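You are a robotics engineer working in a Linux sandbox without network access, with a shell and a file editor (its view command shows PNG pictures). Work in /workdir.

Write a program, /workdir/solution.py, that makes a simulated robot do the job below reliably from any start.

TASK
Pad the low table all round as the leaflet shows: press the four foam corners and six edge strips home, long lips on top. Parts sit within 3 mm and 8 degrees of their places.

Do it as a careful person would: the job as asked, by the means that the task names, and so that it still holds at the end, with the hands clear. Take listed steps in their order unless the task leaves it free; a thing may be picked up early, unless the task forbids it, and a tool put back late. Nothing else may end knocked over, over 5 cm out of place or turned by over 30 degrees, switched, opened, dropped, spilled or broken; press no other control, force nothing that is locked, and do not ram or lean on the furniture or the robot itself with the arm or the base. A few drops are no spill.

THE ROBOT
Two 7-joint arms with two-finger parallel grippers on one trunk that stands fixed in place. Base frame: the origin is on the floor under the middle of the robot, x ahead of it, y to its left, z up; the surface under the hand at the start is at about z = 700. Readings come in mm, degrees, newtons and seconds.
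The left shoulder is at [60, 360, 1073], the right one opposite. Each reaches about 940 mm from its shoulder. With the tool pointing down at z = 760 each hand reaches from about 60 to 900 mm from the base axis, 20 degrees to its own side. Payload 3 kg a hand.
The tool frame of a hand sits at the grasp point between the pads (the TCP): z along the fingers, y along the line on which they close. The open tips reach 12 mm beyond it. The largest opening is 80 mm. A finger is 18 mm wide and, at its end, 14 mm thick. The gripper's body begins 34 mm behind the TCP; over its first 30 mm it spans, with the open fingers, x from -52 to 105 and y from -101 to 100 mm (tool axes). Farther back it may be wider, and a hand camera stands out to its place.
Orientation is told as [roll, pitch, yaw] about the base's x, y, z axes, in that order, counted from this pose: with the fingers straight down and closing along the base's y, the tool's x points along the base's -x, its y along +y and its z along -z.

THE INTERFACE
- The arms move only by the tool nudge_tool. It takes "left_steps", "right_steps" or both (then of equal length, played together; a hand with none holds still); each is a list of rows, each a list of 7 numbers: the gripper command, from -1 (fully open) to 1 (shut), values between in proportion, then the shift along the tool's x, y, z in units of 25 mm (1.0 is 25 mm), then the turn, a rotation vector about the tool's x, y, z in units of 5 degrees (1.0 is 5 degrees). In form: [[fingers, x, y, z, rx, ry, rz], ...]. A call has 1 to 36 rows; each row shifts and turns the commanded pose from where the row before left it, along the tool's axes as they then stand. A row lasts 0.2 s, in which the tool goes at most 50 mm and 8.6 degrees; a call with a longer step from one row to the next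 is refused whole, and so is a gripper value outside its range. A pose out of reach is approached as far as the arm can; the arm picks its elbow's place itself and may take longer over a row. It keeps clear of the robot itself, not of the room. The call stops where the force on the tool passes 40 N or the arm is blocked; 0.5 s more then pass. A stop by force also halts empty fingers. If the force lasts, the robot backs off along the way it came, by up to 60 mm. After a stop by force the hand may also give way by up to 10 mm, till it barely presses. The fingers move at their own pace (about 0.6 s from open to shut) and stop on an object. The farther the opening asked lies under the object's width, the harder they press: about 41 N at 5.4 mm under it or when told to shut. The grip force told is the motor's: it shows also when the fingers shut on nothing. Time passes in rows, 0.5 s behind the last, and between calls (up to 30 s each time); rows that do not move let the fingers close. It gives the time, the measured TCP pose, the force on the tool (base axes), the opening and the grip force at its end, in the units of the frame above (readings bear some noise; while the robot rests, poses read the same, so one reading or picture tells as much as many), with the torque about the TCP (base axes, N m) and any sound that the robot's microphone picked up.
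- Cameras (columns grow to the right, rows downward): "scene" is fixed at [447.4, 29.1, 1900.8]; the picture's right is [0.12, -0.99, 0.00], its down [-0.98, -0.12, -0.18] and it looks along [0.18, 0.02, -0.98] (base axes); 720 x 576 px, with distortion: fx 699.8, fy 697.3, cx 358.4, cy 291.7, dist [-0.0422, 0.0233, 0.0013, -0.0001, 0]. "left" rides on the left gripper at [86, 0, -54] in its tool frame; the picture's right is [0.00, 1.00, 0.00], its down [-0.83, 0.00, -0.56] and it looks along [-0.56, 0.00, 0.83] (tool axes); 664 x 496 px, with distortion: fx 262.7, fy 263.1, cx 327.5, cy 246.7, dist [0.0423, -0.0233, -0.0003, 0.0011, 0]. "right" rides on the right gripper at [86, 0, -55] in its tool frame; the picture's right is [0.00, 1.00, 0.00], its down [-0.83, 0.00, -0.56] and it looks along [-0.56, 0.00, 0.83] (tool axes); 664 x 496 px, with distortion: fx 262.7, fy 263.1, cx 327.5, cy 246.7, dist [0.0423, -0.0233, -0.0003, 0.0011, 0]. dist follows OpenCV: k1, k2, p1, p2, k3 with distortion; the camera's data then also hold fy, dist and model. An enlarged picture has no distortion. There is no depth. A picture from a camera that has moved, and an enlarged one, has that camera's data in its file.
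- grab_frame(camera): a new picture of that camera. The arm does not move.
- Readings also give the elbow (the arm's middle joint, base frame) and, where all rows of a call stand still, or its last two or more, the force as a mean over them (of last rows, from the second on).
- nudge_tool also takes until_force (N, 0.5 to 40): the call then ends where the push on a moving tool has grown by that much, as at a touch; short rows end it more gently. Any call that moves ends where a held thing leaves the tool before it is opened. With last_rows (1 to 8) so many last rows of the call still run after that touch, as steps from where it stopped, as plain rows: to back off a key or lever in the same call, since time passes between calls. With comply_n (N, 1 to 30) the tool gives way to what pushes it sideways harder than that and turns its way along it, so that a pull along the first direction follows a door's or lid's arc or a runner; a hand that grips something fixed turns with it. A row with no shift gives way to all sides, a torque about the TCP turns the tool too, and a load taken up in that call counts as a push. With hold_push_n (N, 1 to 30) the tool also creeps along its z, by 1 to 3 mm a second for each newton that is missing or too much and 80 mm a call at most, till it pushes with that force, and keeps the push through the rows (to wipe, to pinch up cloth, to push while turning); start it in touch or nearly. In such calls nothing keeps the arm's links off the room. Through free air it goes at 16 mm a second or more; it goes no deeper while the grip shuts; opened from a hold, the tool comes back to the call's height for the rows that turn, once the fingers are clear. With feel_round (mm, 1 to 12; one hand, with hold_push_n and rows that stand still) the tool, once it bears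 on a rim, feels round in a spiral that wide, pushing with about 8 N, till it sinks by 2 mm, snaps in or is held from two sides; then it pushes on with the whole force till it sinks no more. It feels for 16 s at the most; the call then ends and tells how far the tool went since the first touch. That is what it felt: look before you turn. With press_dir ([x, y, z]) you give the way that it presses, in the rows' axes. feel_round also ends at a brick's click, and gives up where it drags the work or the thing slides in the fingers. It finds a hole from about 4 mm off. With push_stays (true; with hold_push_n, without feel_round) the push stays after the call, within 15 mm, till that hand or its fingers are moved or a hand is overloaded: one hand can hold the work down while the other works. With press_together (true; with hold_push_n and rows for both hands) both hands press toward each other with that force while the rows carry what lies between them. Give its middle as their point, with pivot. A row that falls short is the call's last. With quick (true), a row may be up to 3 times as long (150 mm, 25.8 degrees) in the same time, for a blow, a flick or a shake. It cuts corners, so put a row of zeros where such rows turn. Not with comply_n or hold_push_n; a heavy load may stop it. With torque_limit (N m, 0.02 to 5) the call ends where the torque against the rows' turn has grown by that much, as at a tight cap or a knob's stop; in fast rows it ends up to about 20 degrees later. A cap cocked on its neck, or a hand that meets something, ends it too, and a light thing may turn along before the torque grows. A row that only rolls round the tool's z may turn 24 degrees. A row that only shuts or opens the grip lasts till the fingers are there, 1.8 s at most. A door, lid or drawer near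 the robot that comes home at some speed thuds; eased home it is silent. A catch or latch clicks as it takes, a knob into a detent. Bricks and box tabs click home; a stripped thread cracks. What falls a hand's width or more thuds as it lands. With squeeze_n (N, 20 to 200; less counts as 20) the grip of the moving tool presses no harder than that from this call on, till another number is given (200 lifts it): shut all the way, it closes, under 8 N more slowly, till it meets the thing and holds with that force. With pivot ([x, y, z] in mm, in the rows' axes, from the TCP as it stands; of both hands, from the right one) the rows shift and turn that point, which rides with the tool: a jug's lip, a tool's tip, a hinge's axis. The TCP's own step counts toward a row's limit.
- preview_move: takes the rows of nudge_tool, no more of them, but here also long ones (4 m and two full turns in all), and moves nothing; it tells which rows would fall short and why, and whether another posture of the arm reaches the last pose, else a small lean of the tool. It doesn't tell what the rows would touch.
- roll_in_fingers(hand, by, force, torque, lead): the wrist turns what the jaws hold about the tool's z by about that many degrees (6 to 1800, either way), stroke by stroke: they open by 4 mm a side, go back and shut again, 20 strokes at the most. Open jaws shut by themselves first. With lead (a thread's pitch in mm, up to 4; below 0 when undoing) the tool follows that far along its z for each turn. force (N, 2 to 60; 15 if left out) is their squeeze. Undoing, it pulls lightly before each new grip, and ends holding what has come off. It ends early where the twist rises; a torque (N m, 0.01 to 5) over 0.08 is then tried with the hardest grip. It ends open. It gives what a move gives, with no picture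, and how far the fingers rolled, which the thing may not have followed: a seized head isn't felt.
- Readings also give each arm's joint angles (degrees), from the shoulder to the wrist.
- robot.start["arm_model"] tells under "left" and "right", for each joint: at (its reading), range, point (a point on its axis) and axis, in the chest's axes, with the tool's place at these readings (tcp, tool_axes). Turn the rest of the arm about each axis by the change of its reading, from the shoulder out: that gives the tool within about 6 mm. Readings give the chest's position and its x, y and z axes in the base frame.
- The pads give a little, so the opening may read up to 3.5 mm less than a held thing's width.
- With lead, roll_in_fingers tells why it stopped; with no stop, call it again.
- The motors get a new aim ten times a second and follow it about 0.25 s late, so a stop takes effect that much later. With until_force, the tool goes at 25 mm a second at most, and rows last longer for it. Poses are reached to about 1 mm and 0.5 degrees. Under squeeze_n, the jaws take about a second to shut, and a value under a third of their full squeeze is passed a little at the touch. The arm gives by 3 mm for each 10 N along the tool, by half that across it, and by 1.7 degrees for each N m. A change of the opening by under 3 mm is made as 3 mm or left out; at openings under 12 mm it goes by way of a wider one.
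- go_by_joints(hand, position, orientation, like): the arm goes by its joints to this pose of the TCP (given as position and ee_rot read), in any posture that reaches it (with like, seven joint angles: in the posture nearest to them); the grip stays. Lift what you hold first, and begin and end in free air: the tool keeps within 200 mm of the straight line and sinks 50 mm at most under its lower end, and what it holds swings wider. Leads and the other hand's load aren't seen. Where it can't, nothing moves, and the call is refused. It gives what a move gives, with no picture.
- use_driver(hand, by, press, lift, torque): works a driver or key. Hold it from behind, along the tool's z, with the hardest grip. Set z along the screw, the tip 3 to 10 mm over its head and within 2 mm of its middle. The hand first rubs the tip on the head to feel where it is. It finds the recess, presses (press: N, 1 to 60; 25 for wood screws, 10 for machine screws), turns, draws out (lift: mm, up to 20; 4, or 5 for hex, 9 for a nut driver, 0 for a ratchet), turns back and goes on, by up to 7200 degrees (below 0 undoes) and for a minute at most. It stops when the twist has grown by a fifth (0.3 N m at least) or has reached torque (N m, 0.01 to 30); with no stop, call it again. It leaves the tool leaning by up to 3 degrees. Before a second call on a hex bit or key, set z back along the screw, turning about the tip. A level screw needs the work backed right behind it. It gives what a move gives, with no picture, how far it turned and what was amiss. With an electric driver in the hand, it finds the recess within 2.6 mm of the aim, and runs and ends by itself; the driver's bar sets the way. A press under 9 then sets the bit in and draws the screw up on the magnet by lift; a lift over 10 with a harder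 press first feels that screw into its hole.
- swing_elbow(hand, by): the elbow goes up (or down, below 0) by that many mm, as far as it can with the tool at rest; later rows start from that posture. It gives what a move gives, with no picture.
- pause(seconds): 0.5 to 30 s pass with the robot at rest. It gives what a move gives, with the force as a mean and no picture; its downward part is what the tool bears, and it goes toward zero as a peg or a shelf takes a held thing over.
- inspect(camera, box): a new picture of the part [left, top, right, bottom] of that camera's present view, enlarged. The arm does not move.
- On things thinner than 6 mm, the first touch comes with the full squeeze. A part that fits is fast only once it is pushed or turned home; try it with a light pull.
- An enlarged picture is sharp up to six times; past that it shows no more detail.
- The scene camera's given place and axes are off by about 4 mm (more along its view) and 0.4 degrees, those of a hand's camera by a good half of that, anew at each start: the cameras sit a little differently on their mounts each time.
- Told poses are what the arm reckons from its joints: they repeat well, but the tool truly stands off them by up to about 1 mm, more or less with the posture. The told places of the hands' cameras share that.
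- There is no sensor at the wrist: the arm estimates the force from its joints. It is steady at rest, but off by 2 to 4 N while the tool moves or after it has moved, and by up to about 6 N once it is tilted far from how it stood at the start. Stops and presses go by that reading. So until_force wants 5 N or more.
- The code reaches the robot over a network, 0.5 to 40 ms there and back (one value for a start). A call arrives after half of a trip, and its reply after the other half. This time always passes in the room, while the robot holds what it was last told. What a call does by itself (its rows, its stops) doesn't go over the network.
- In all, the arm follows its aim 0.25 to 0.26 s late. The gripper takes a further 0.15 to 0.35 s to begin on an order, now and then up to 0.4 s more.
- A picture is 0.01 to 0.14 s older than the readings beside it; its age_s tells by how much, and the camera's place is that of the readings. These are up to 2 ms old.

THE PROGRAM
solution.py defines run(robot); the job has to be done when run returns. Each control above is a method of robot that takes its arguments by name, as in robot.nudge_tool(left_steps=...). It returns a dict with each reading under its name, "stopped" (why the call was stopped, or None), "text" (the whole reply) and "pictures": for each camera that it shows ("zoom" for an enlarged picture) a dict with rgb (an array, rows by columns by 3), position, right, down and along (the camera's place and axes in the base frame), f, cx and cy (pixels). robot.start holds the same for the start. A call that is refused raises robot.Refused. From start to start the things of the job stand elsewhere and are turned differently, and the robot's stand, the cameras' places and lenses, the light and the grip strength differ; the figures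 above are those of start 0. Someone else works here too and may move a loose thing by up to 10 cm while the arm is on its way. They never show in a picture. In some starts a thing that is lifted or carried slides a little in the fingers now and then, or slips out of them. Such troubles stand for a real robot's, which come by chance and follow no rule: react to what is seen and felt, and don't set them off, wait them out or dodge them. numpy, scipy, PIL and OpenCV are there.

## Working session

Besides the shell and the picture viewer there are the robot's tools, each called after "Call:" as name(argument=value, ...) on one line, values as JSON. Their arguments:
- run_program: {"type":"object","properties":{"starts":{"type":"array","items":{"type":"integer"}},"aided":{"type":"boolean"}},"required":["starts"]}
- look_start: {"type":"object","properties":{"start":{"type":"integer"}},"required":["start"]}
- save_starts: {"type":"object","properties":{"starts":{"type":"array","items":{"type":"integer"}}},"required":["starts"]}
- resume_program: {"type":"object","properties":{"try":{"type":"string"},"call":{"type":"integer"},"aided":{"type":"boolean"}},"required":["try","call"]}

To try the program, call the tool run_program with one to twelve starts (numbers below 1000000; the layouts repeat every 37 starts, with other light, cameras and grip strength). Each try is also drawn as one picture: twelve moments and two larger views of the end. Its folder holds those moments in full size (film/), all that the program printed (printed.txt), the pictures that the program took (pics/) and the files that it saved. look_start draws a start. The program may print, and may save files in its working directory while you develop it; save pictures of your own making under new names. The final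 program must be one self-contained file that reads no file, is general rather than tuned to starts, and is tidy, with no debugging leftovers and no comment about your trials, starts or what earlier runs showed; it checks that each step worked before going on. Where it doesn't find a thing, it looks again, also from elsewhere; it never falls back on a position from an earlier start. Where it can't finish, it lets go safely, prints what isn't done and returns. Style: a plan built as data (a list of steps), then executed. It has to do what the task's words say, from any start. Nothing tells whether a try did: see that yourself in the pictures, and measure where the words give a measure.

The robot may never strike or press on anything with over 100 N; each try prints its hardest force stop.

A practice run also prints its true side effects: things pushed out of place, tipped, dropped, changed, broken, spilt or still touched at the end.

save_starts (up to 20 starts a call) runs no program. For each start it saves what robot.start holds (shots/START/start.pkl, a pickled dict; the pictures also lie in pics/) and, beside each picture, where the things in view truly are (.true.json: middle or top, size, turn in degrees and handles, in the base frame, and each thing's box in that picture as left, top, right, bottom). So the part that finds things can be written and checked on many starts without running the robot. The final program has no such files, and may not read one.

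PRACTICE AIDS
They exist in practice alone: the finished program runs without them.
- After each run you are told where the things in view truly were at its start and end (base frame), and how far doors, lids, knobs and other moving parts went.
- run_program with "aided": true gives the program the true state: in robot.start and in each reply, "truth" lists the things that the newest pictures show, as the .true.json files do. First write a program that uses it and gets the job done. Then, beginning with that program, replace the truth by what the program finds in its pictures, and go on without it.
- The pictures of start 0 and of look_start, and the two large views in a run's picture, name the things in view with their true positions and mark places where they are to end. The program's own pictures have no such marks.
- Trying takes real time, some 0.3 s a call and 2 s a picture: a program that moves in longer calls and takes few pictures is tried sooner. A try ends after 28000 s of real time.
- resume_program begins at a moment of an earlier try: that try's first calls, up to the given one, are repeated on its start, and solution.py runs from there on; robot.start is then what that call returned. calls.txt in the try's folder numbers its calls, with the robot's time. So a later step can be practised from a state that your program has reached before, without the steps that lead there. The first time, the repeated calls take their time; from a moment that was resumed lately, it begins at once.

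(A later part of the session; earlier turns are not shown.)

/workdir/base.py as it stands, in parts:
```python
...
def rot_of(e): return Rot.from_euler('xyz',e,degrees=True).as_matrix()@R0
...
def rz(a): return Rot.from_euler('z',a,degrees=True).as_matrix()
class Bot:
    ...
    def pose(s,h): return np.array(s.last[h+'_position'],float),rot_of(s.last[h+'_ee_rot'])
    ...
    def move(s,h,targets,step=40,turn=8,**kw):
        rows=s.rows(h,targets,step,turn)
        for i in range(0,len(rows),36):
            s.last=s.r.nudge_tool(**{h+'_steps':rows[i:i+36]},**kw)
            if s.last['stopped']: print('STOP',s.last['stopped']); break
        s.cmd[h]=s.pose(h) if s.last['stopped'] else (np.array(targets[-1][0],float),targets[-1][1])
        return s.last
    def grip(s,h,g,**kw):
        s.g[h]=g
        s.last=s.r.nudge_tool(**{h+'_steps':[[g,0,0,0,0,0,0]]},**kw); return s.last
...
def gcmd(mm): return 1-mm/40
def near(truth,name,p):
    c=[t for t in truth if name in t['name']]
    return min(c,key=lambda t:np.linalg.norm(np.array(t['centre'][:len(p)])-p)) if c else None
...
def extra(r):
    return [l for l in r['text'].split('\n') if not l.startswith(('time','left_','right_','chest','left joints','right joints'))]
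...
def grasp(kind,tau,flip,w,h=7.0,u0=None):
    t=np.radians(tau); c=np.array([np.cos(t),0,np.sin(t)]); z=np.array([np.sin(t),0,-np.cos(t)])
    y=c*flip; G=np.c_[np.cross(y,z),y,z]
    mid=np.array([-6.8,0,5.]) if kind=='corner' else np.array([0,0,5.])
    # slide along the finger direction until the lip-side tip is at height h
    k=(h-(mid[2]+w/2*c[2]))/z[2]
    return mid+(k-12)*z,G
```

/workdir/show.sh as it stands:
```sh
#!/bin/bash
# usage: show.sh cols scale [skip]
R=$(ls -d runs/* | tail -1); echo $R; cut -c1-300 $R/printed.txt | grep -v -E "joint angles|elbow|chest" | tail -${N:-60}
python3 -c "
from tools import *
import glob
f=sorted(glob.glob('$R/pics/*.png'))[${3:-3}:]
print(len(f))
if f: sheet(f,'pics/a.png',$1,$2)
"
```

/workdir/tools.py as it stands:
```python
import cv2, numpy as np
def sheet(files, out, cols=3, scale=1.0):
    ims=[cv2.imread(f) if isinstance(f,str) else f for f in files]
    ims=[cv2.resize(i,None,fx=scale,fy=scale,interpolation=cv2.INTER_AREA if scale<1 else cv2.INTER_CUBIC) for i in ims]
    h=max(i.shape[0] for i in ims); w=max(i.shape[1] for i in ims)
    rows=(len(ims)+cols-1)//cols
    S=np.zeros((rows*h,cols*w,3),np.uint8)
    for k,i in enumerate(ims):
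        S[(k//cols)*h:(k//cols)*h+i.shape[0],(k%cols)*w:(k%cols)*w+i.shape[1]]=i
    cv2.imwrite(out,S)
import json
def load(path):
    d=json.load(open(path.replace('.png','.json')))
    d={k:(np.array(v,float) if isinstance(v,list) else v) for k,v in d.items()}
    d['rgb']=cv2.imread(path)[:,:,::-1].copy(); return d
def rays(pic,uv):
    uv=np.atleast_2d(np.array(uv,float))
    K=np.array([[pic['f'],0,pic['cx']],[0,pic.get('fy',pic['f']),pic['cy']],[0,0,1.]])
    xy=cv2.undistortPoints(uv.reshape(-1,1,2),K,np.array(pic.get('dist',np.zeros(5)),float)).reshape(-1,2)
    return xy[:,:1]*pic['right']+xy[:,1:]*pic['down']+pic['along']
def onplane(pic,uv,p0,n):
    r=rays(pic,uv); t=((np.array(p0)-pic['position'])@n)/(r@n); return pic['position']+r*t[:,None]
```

```bash
cd /workdir; N=90 ./show.sh 5 0.6
```

```text
runs/009_start0
right corner tau 0 h 5 err [-0.4  0.4  0.2] [1.2, -2.6, 0.1]
     52 52.0 0.1 [1.1, -2.6, 0.2] [-0.6  0.1 -0.2] 0.0 90 [715.0, 749.0]
     48 46.6 2.9 [1.2, -2.5, 0.1] [-0.6  0.1  0.8] 0.0 90 [715.0, 750.0]
     44 37.6 13.8 [1.1, -2.5, 0.2] [-0.6  0.1  0.9] 0.0 92 [715.0, 752.0]
     40 40.7 2.7 [0.8, -1.8, -0.1] [0.3 0.  2.8] 0.0 97 [714.0, 757.0]
     36 36.0 0.2 [1.4, -1.6, 0.5] [ 6.9  0.2 10.4] 0.0 129 [709.0, 778.0]
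     lift 36.0 0.1 [0.6, -1.0, -1.0] [ 28.3   1.  -31.9] -2.0 90 [715.0, 749.0]
STOP stopped in row 6 (right hand): the force on the tool changed by as much as was asked; the commanded pose now lies on the row's line, as far along as the tool got
     open 66.0 0.0 [-0.5, -0.9, 2.2] [ 31.8   1.1 -11.1] -1.0 90 [714.0, 748.0]
right corner tau 13 h 5 err [-0.   0.7 -1.2] [0.8, -0.9, 0.5]
     52 51.0 1.8 [0.9, -1.0, 0.6] [-0.4  0.5  1.1] 0.0 90 [715.0, 750.0]
     48 41.4 12.5 [1.0, -1.0, 0.5] [-0.4  0.5  2.1] 0.0 91 [715.0, 751.0]
     44 38.4 16.5 [0.9, -1.0, 0.5] [-0.4  0.5  2.1] 0.0 92 [714.0, 751.0]
     40 35.3 20.0 [0.9, -0.9, 0.4] [-0.4  0.5  2.1] 0.0 93 [714.0, 752.0]
     36 35.8 4.1 [0.9, -0.9, 0.4] [-0.4  0.5  2.1] 0.0 94 [713.0, 752.0]
     lift 37.2 8.8 [0.7, -1.4, -1.2] [-0.8  0.2  2.5] 0.0 94 [743.0, 782.0]
     open 66.2 0.1 [1.0, -0.8, 0.8] [1.  0.4 0.6] 0.0 90 [715.0, 750.0]
right strip tau 18 h 7 err [-0.1 -0.2 -0.2] [-0.5, -2.3, 0.9]
     34 33.2 1.2 [-0.4, -2.2, 0.8] [ 0.1 -0.8  0.3] 0.0 90 [715.0, 749.0]
     30 28.4 4.4 [-0.5, -2.2, 0.8] [ 0.1 -0.8  0.2] 0.0 91 [715.0, 750.0]
     26 21.2 20.5 [-1.0, -2.2, 1.0] [ 0.3 -0.7  0.1] 0.0 95 [713.0, 750.0]
     22 19.3 29.1 [-0.6, -1.7, 1.5] [ 1.9 -0.6 -0.6] 0.0 102 [712.0, 753.0]
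     lift 21.7 0.1 [-0.4, -1.5, 0.1] [ 27.3  -1.  -30.6] 0.0 173 [712.0, 750.0]
     open 47.8 0.0 [-0.1, -2.4, 1.3] [21.8  0.5 -1.1] 0.0 152 [709.0, 755.0]
STOP stopped in row 6 (right hand): the force on the tool changed by as much as was asked; the commanded pose now lies on the row's line, as far along as the tool got
right strip tau 18 h 5 err [ 2.5 -0.6 13.7] [-1.2, -2.1, -0.5]
     34 33.7 0.0 [-1.3, -1.8, -0.7] [ -0.3   0.1 -14.5] 0.0 90 [715.0, 749.0]
     30 29.8 0.1 [-1.4, -1.7, -0.6] [  1.7   0.1 -14.6] 0.0 90 [715.0, 749.0]
     26 25.7 0.0 [-1.3, -1.8, -0.7] [  2.7   0.  -14.7] 0.0 87 [714.0, 750.0]
     22 21.7 0.1 [-1.3, -1.7, -0.7] [  3.7  -0.1 -14.7] 0.0 84 [713.0, 751.0]
     lift 21.7 0.1 [0.1, -2.4, -0.6] [  4.5  -0.6 -31. ] 0.0 90 [715.0, 749.0]
STOP stopped in row 6 (right hand): the force on the tool changed by as much as was asked; the commanded pose now lies on the row's line, as far along as the tool got
     open 47.8 0.1 [-0.5, -1.4, 0.2] [  5.7  -0.8 -12. ] 0.0 90 [715.0, 749.0]
right strip tau 0 h 5 err [-2.8 -0.3  9.9] [1.0, -1.1, 1.5]
     34 33.7 0.0 [0.9, -0.9, 1.2] [  2.7   0.3 -10. ] 0.0 90 [715.0, 749.0]
     30 29.8 0.2 [1.0, -0.9, 1.0] [  1.7   0.3 -10.1] 0.0 91 [715.0, 750.0]
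     26 25.7 0.1 [0.9, -1.0, 1.0] [-1.3  0.3 -9.1] 0.0 94 [715.0, 751.0]
     22 21.8 0.0 [0.5, -0.9, 1.8] [ -2.3   0.3 -10.4] 0.0 90 [715.0, 749.0]
     lift 21.7 0.0 [1.2, -1.0, -0.1] [ -2.5  -0.2 -40.3] 0.0 90 [715.0, 749.0]
     open 47.8 0.0 [0.5, -1.8, 1.3] [ -1.9   0.4 -10.7] 0.0 90 [715.0, 749.0]
left corner tau 13 h 7 err [0.2 0.4 0.3] [-2.7, -0.2, 0.4]
     52 51.0 1.5 [-2.8, -0.1, 0.2] [-0.2  0.5 -0.3] 0.0 91 [715.0, 750.0]
     48 46.9 3.3 [-2.5, -0.2, 0.6] [-0.1  0.4 -0.3] 0.0 91 [714.0, 750.0]
     44 43.2 5.5 [-2.9, 0.7, 2.0] [ 0.   0.5 -0.2] 0.0 93 [714.0, 752.0]
     40 39.4 9.4 [-1.7, 0.0, -0.1] [ 0.7  0.5 -0.5] 0.0 98 [713.0, 756.0]
     36 37.0 39.1 [-1.8, -0.1, 0.1] [0.6 0.6 0.5] 0.0 99 [713.0, 757.0]
STOP stopped in row 1 (left hand): the held thing left the tool; the commanded pose is now the measured one
     lift 30.1 15.1 [-0.2, -0.1, 4.5] [2.3 0.7 3.8] 0.0 123 [708.0, 774.0]
     open 66.1 0.1 [-1.0, 1.2, 1.3] [13.6  2.6  9.8] -25.0 118 [689.0, 790.0]
STOP stopped in row 6 (left hand): the force on the tool changed by as much as was asked; the commanded pose now lies on the row's line, as far along as the tool got
left corner tau 20 h 7 err [-1.7  0.4  0.4] [-2.2, 0.9, 2.3]
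     52 51.4 1.7 [-1.8, 0.5, 1.6] [ 0.6 -0.3  0.6] 2.0 89 [715.0, 750.0]
     48 46.3 4.3 [-1.9, 0.4, 1.5] [ 0.7 -0.4 -0.3] 2.0 93 [713.0, 751.0]
     44 38.0 14.4 [-2.1, -0.4, 1.5] [ 0.8 -0.4 -0.3] 2.0 95 [712.0, 753.0]
     40 38.9 4.6 [-2.1, 0.0, 1.8] [ 1.3 -1.1 -0.4] 3.0 95 [712.0, 753.0]
     36 37.3 9.3 [-2.1, 0.0, 1.8] [ 1.3 -1.1  0.6] 3.0 95 [712.0, 753.0]
     lift 37.3 9.2 [-3.3, -0.3, 0.9] [ 1.  -0.9 -0.3] 3.0 95 [742.0, 783.0]
     open 66.2 0.1 [-2.1, -0.1, 1.6] [ 3.  -2.  -1.5] 3.0 90 [715.0, 750.0]
left strip tau 10 h 5 err [ 0.2 -1.   0.4] [-0.1, -0.6, -2.0]
     34 32.5 1.7 [0.0, -0.5, -2.2] [-0.2  1.1 -0.5] 0.0 91 [715.0, 750.0]
     30 29.2 2.9 [0.0, -0.4, -2.3] [-0.2  1.1 -0.5] 0.0 91 [715.0, 750.0]
     26 25.0 7.0 [0.9, -0.3, -1.1] [-0.3  1.1  0.2] 0.0 94 [714.0, 751.0]
     22 23.9 8.8 [0.0, -0.3, -2.1] [-0.1  1.1  0.2] 0.0 94 [714.0, 751.0]
     lift 23.3 9.6 [-1.8, -0.1, -1.0] [ 0.5  1.  -0.2] 0.0 94 [744.0, 781.0]
     open 48.2 0.1 [-1.9, 0.6, -0.2] [ 1.3  1.  -1.9] 0.0 90 [715.0, 749.0]
left strip tau 22 h 7 err [ 0.4 -1.3  1.7] [-0.2, -0.5, 0.1]
     34 32.8 1.7 [0.0, -0.5, 0.2] [ 0.5  1.3 -1.7] 0.0 89 [715.0, 750.0]
     30 29.6 4.0 [0.0, -0.3, 0.3] [ 0.5  1.3 -1.7] 0.0 89 [715.0, 749.0]
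     26 21.5 21.4 [-0.1, -0.6, 0.1] [ 0.4  1.3 -1.7] 0.0 88 [714.0, 750.0]
     22 22.1 1.8 [0.0, -0.7, 0.4] [ 4.4  1.2 -0.7] 0.0 131 [708.0, 757.0]
     lift 22.4 3.3 [0.0, -0.1, -0.8] [5.  1.3 0.7] 0.0 140 [740.0, 788.0]
     open 48.2 0.1 [-0.9, 1.0, 2.5] [-4.5  1.  -3.1] 0.0 173 [713.0, 751.0]
left strip tau 10 h 7 err [-0.3 -1.7  1.8] [-1.0, 0.7, -0.6]
     34 34.0 0.0 [-1.1, 0.0, -0.5] [ 0.1  1.7 -2.1] -1.0 90 [715.0, 749.0]
     30 28.7 2.2 [-1.2, 0.1, -0.1] [ 0.1  1.7 -2.2] -1.0 91 [715.0, 750.0]
     26 25.3 5.8 [-0.8, 0.2, -0.7] [ 0.2  1.7 -2.1] -1.0 91 [715.0, 750.0]
     22 19.3 28.8 [-1.0, -0.3, -0.7] [-0.8  1.7 -2. ] -1.0 89 [715.0, 750.0]
     lift 22.2 1.1 [-1.0, -0.2, 0.3] [  1.    1.2 -12.2] -1.0 91 [734.0, 769.0]
STOP stopped in row 6 (left hand): the force on the tool changed by as much as was asked; the commanded pose now lies on the row's line, as far along as the tool got
     open 48.2 0.1 [-2.0, -1.0, 1.6] [ 1.8  1.  -8.9] -1.0 90 [715.0, 749.0]
10
```

View /workdir/pics/a.png

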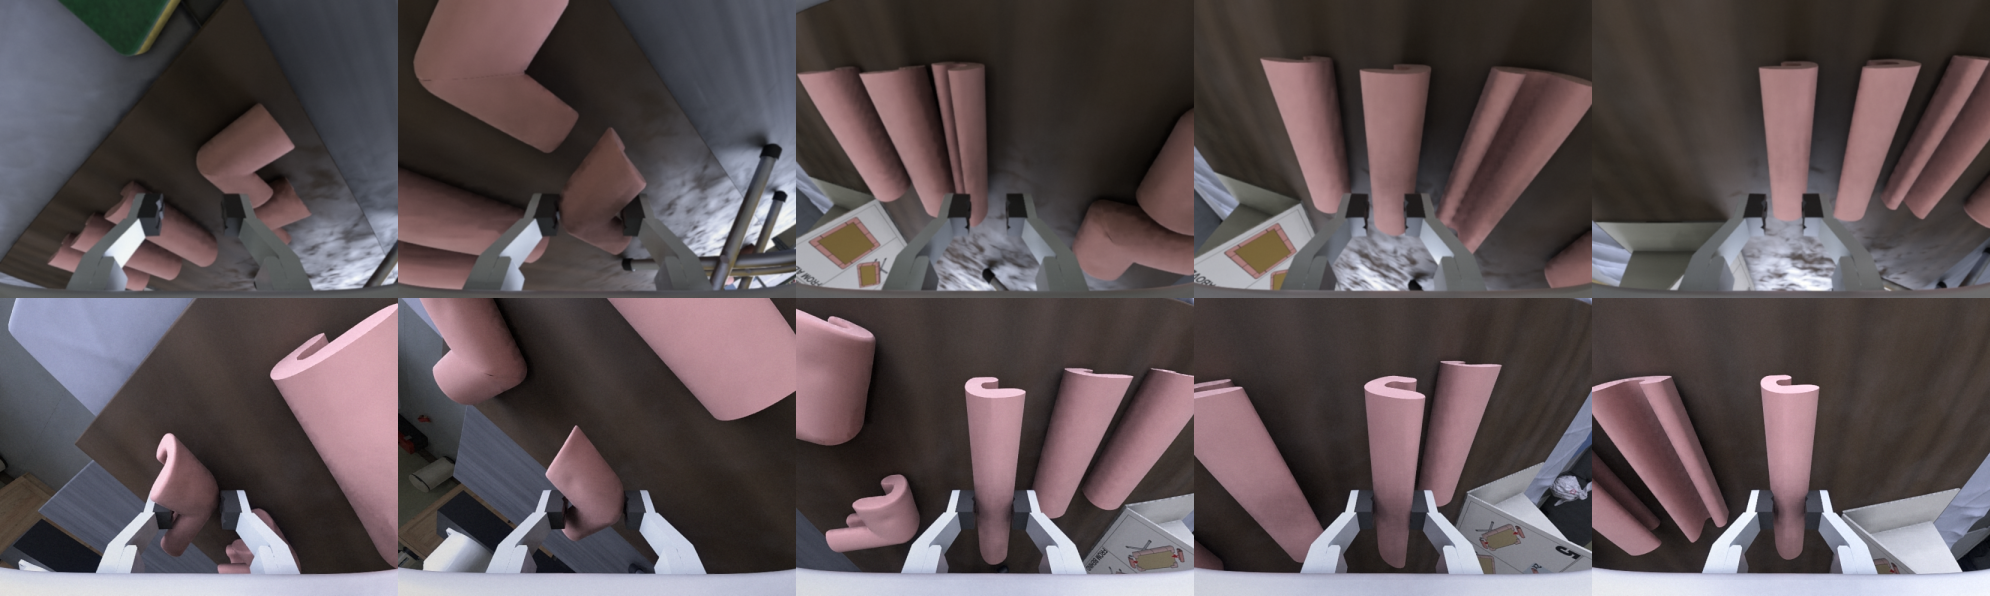

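```bash
cd /workdir; cat >> base.py <<'EOF'
def settle(b,h,p,Q,n=3):
    errs=[]
    for i in range(n):
        m,M=b.pose(h); e=p-m; errs.append(np.round(e,1).tolist())
        if np.abs(e).max()<0.45: break
        b.move(h,[(b.cmd[h][0]+e*0.8,b.cmd[h][1])])
    return errs
EOF
cat > body.py <<'EOF'
def run(robot):
    b=Bot(robot)
    rng=np.random.default_rng(int(robot.start['pictures']['scene']['rgb'].sum()))
    T=robot.start['truth']
    QL=rot_of([0,0,-120]); b.g['left']=1
    b.move('left',[([720,70,1000],QL),([720,70,880],QL)])
    r=robot.nudge_tool(left_steps=[[1,0,0,0,0,0,0]]*8,hold_push_n=30,push_stays=True)
    seats=[('corner',[617,-206],[-109.3,-180.5],45,1),('corner',[617,-304],[109.3,-180.5],135,1),('strip',[711,-255],[0,-187],90,-1)]
    for kind,at,s,ang,flip in seats:
        T=robot.grab_frame(camera='scene')['truth']+robot.grab_frame(camera='right')['truth']
        c=near(T,kind,at); a=c['yaw']+90 if kind=='corner' else (c['yaw']+90+90)%180-90
        tau,w,w0=(15,47,66) if kind=='corner' else (19,30,48)
        Rp=rz(a); t,G=grasp(kind,tau,flip,w,6.5); g=np.array(c['centre'])+Rp@t; Q=Rp@G
        hand='right'
        b.g[hand]=gcmd(w0)
        r=b.move(hand,[(np.r_[b.cmd[hand][0][:2],980],b.cmd[hand][1]),(np.r_[g[:2],980],Q),(g+[0,0,25],Q)])
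        r=b.move(hand,[(g+[0,0,1],Q)],step=5)
        e=settle(b,hand,g,Q)
        b.grip(hand,gcmd(w+5)); r=b.grip(hand,gcmd(w))
        r=b.move(hand,[(np.r_[g[:2],960],Q)],step=25)
        n=near(r['truth'],kind,at); m,M=b.pose(hand)
        print(kind,'settle',e,r[hand+'_opening'],r[hand+'_gripper_force'],np.round(Rp.T@(np.array(n['centre'])-c['centre']-(m-g)),1),n['yaw']-c['yaw'],n['tilt'])
        tb=near(robot.grab_frame(camera='scene')['truth'],'table',[700,0])
        Rt=rz(tb['yaw']+90); Rs=Rt@rz(ang); ps=np.array(tb['centre'])+Rt@np.array([*s,67.])
        off=np.array([0,rng.choice([-4,-2,0,2,4]),rng.choice([0,0,2,4])]); dr=np.array([0,rng.choice([0,0,-6,-10]),rng.choice([0,0,-3,3])])
        Rs2=Rs@Rot.from_euler('xyz',dr,degrees=True).as_matrix()
        def at_(k): return ps+Rs@(off-[k,0,0])+Rs2@t,Rs2@G
        p,Q2=at_(32)
        # go round the outside
        via=np.array([p[0],min(p[1],-170),960])
        b.move(hand,[(via,Q2),(p+[0,0,30],Q2),(p,Q2)])
        e=settle(b,hand,p,Q2); base=b.cmd[hand][0]-p
        print('  TRY off',off,'rot',dr)
        for k in (22,16,12,8,4,0,-4,-8,-11):
            p,Q2=at_(k)
            r=b.move(hand,[(p+base,Q2)],step=4)
            n=near(r['truth'],kind,ps); tb2=near(r['truth'],'table',ps) or tb
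            ps2=np.array(tb2['centre'])+Rt@np.array([*s,67.])
            print('   ',k,np.round(Rs.T@r[hand+'_ft_force']),r[hand+'_opening'],np.round(Rs.T@(n['centre']-ps2),1),n['yaw'],n['tilt'],tb2['yaw'],extra(r))
            if r['stopped'] or 'snap' in r['text']: break
        r=b.move(hand,[(b.cmd[hand][0]-Rs@[3,0,0],Q2)])
        b.grip(hand,gcmd(w0))
        r=b.move(hand,[(b.cmd[hand][0]-Q2[:,2]*60,Q2)])
EOF
cat base.py body.py > solution.py
```

```text
(no output)
```

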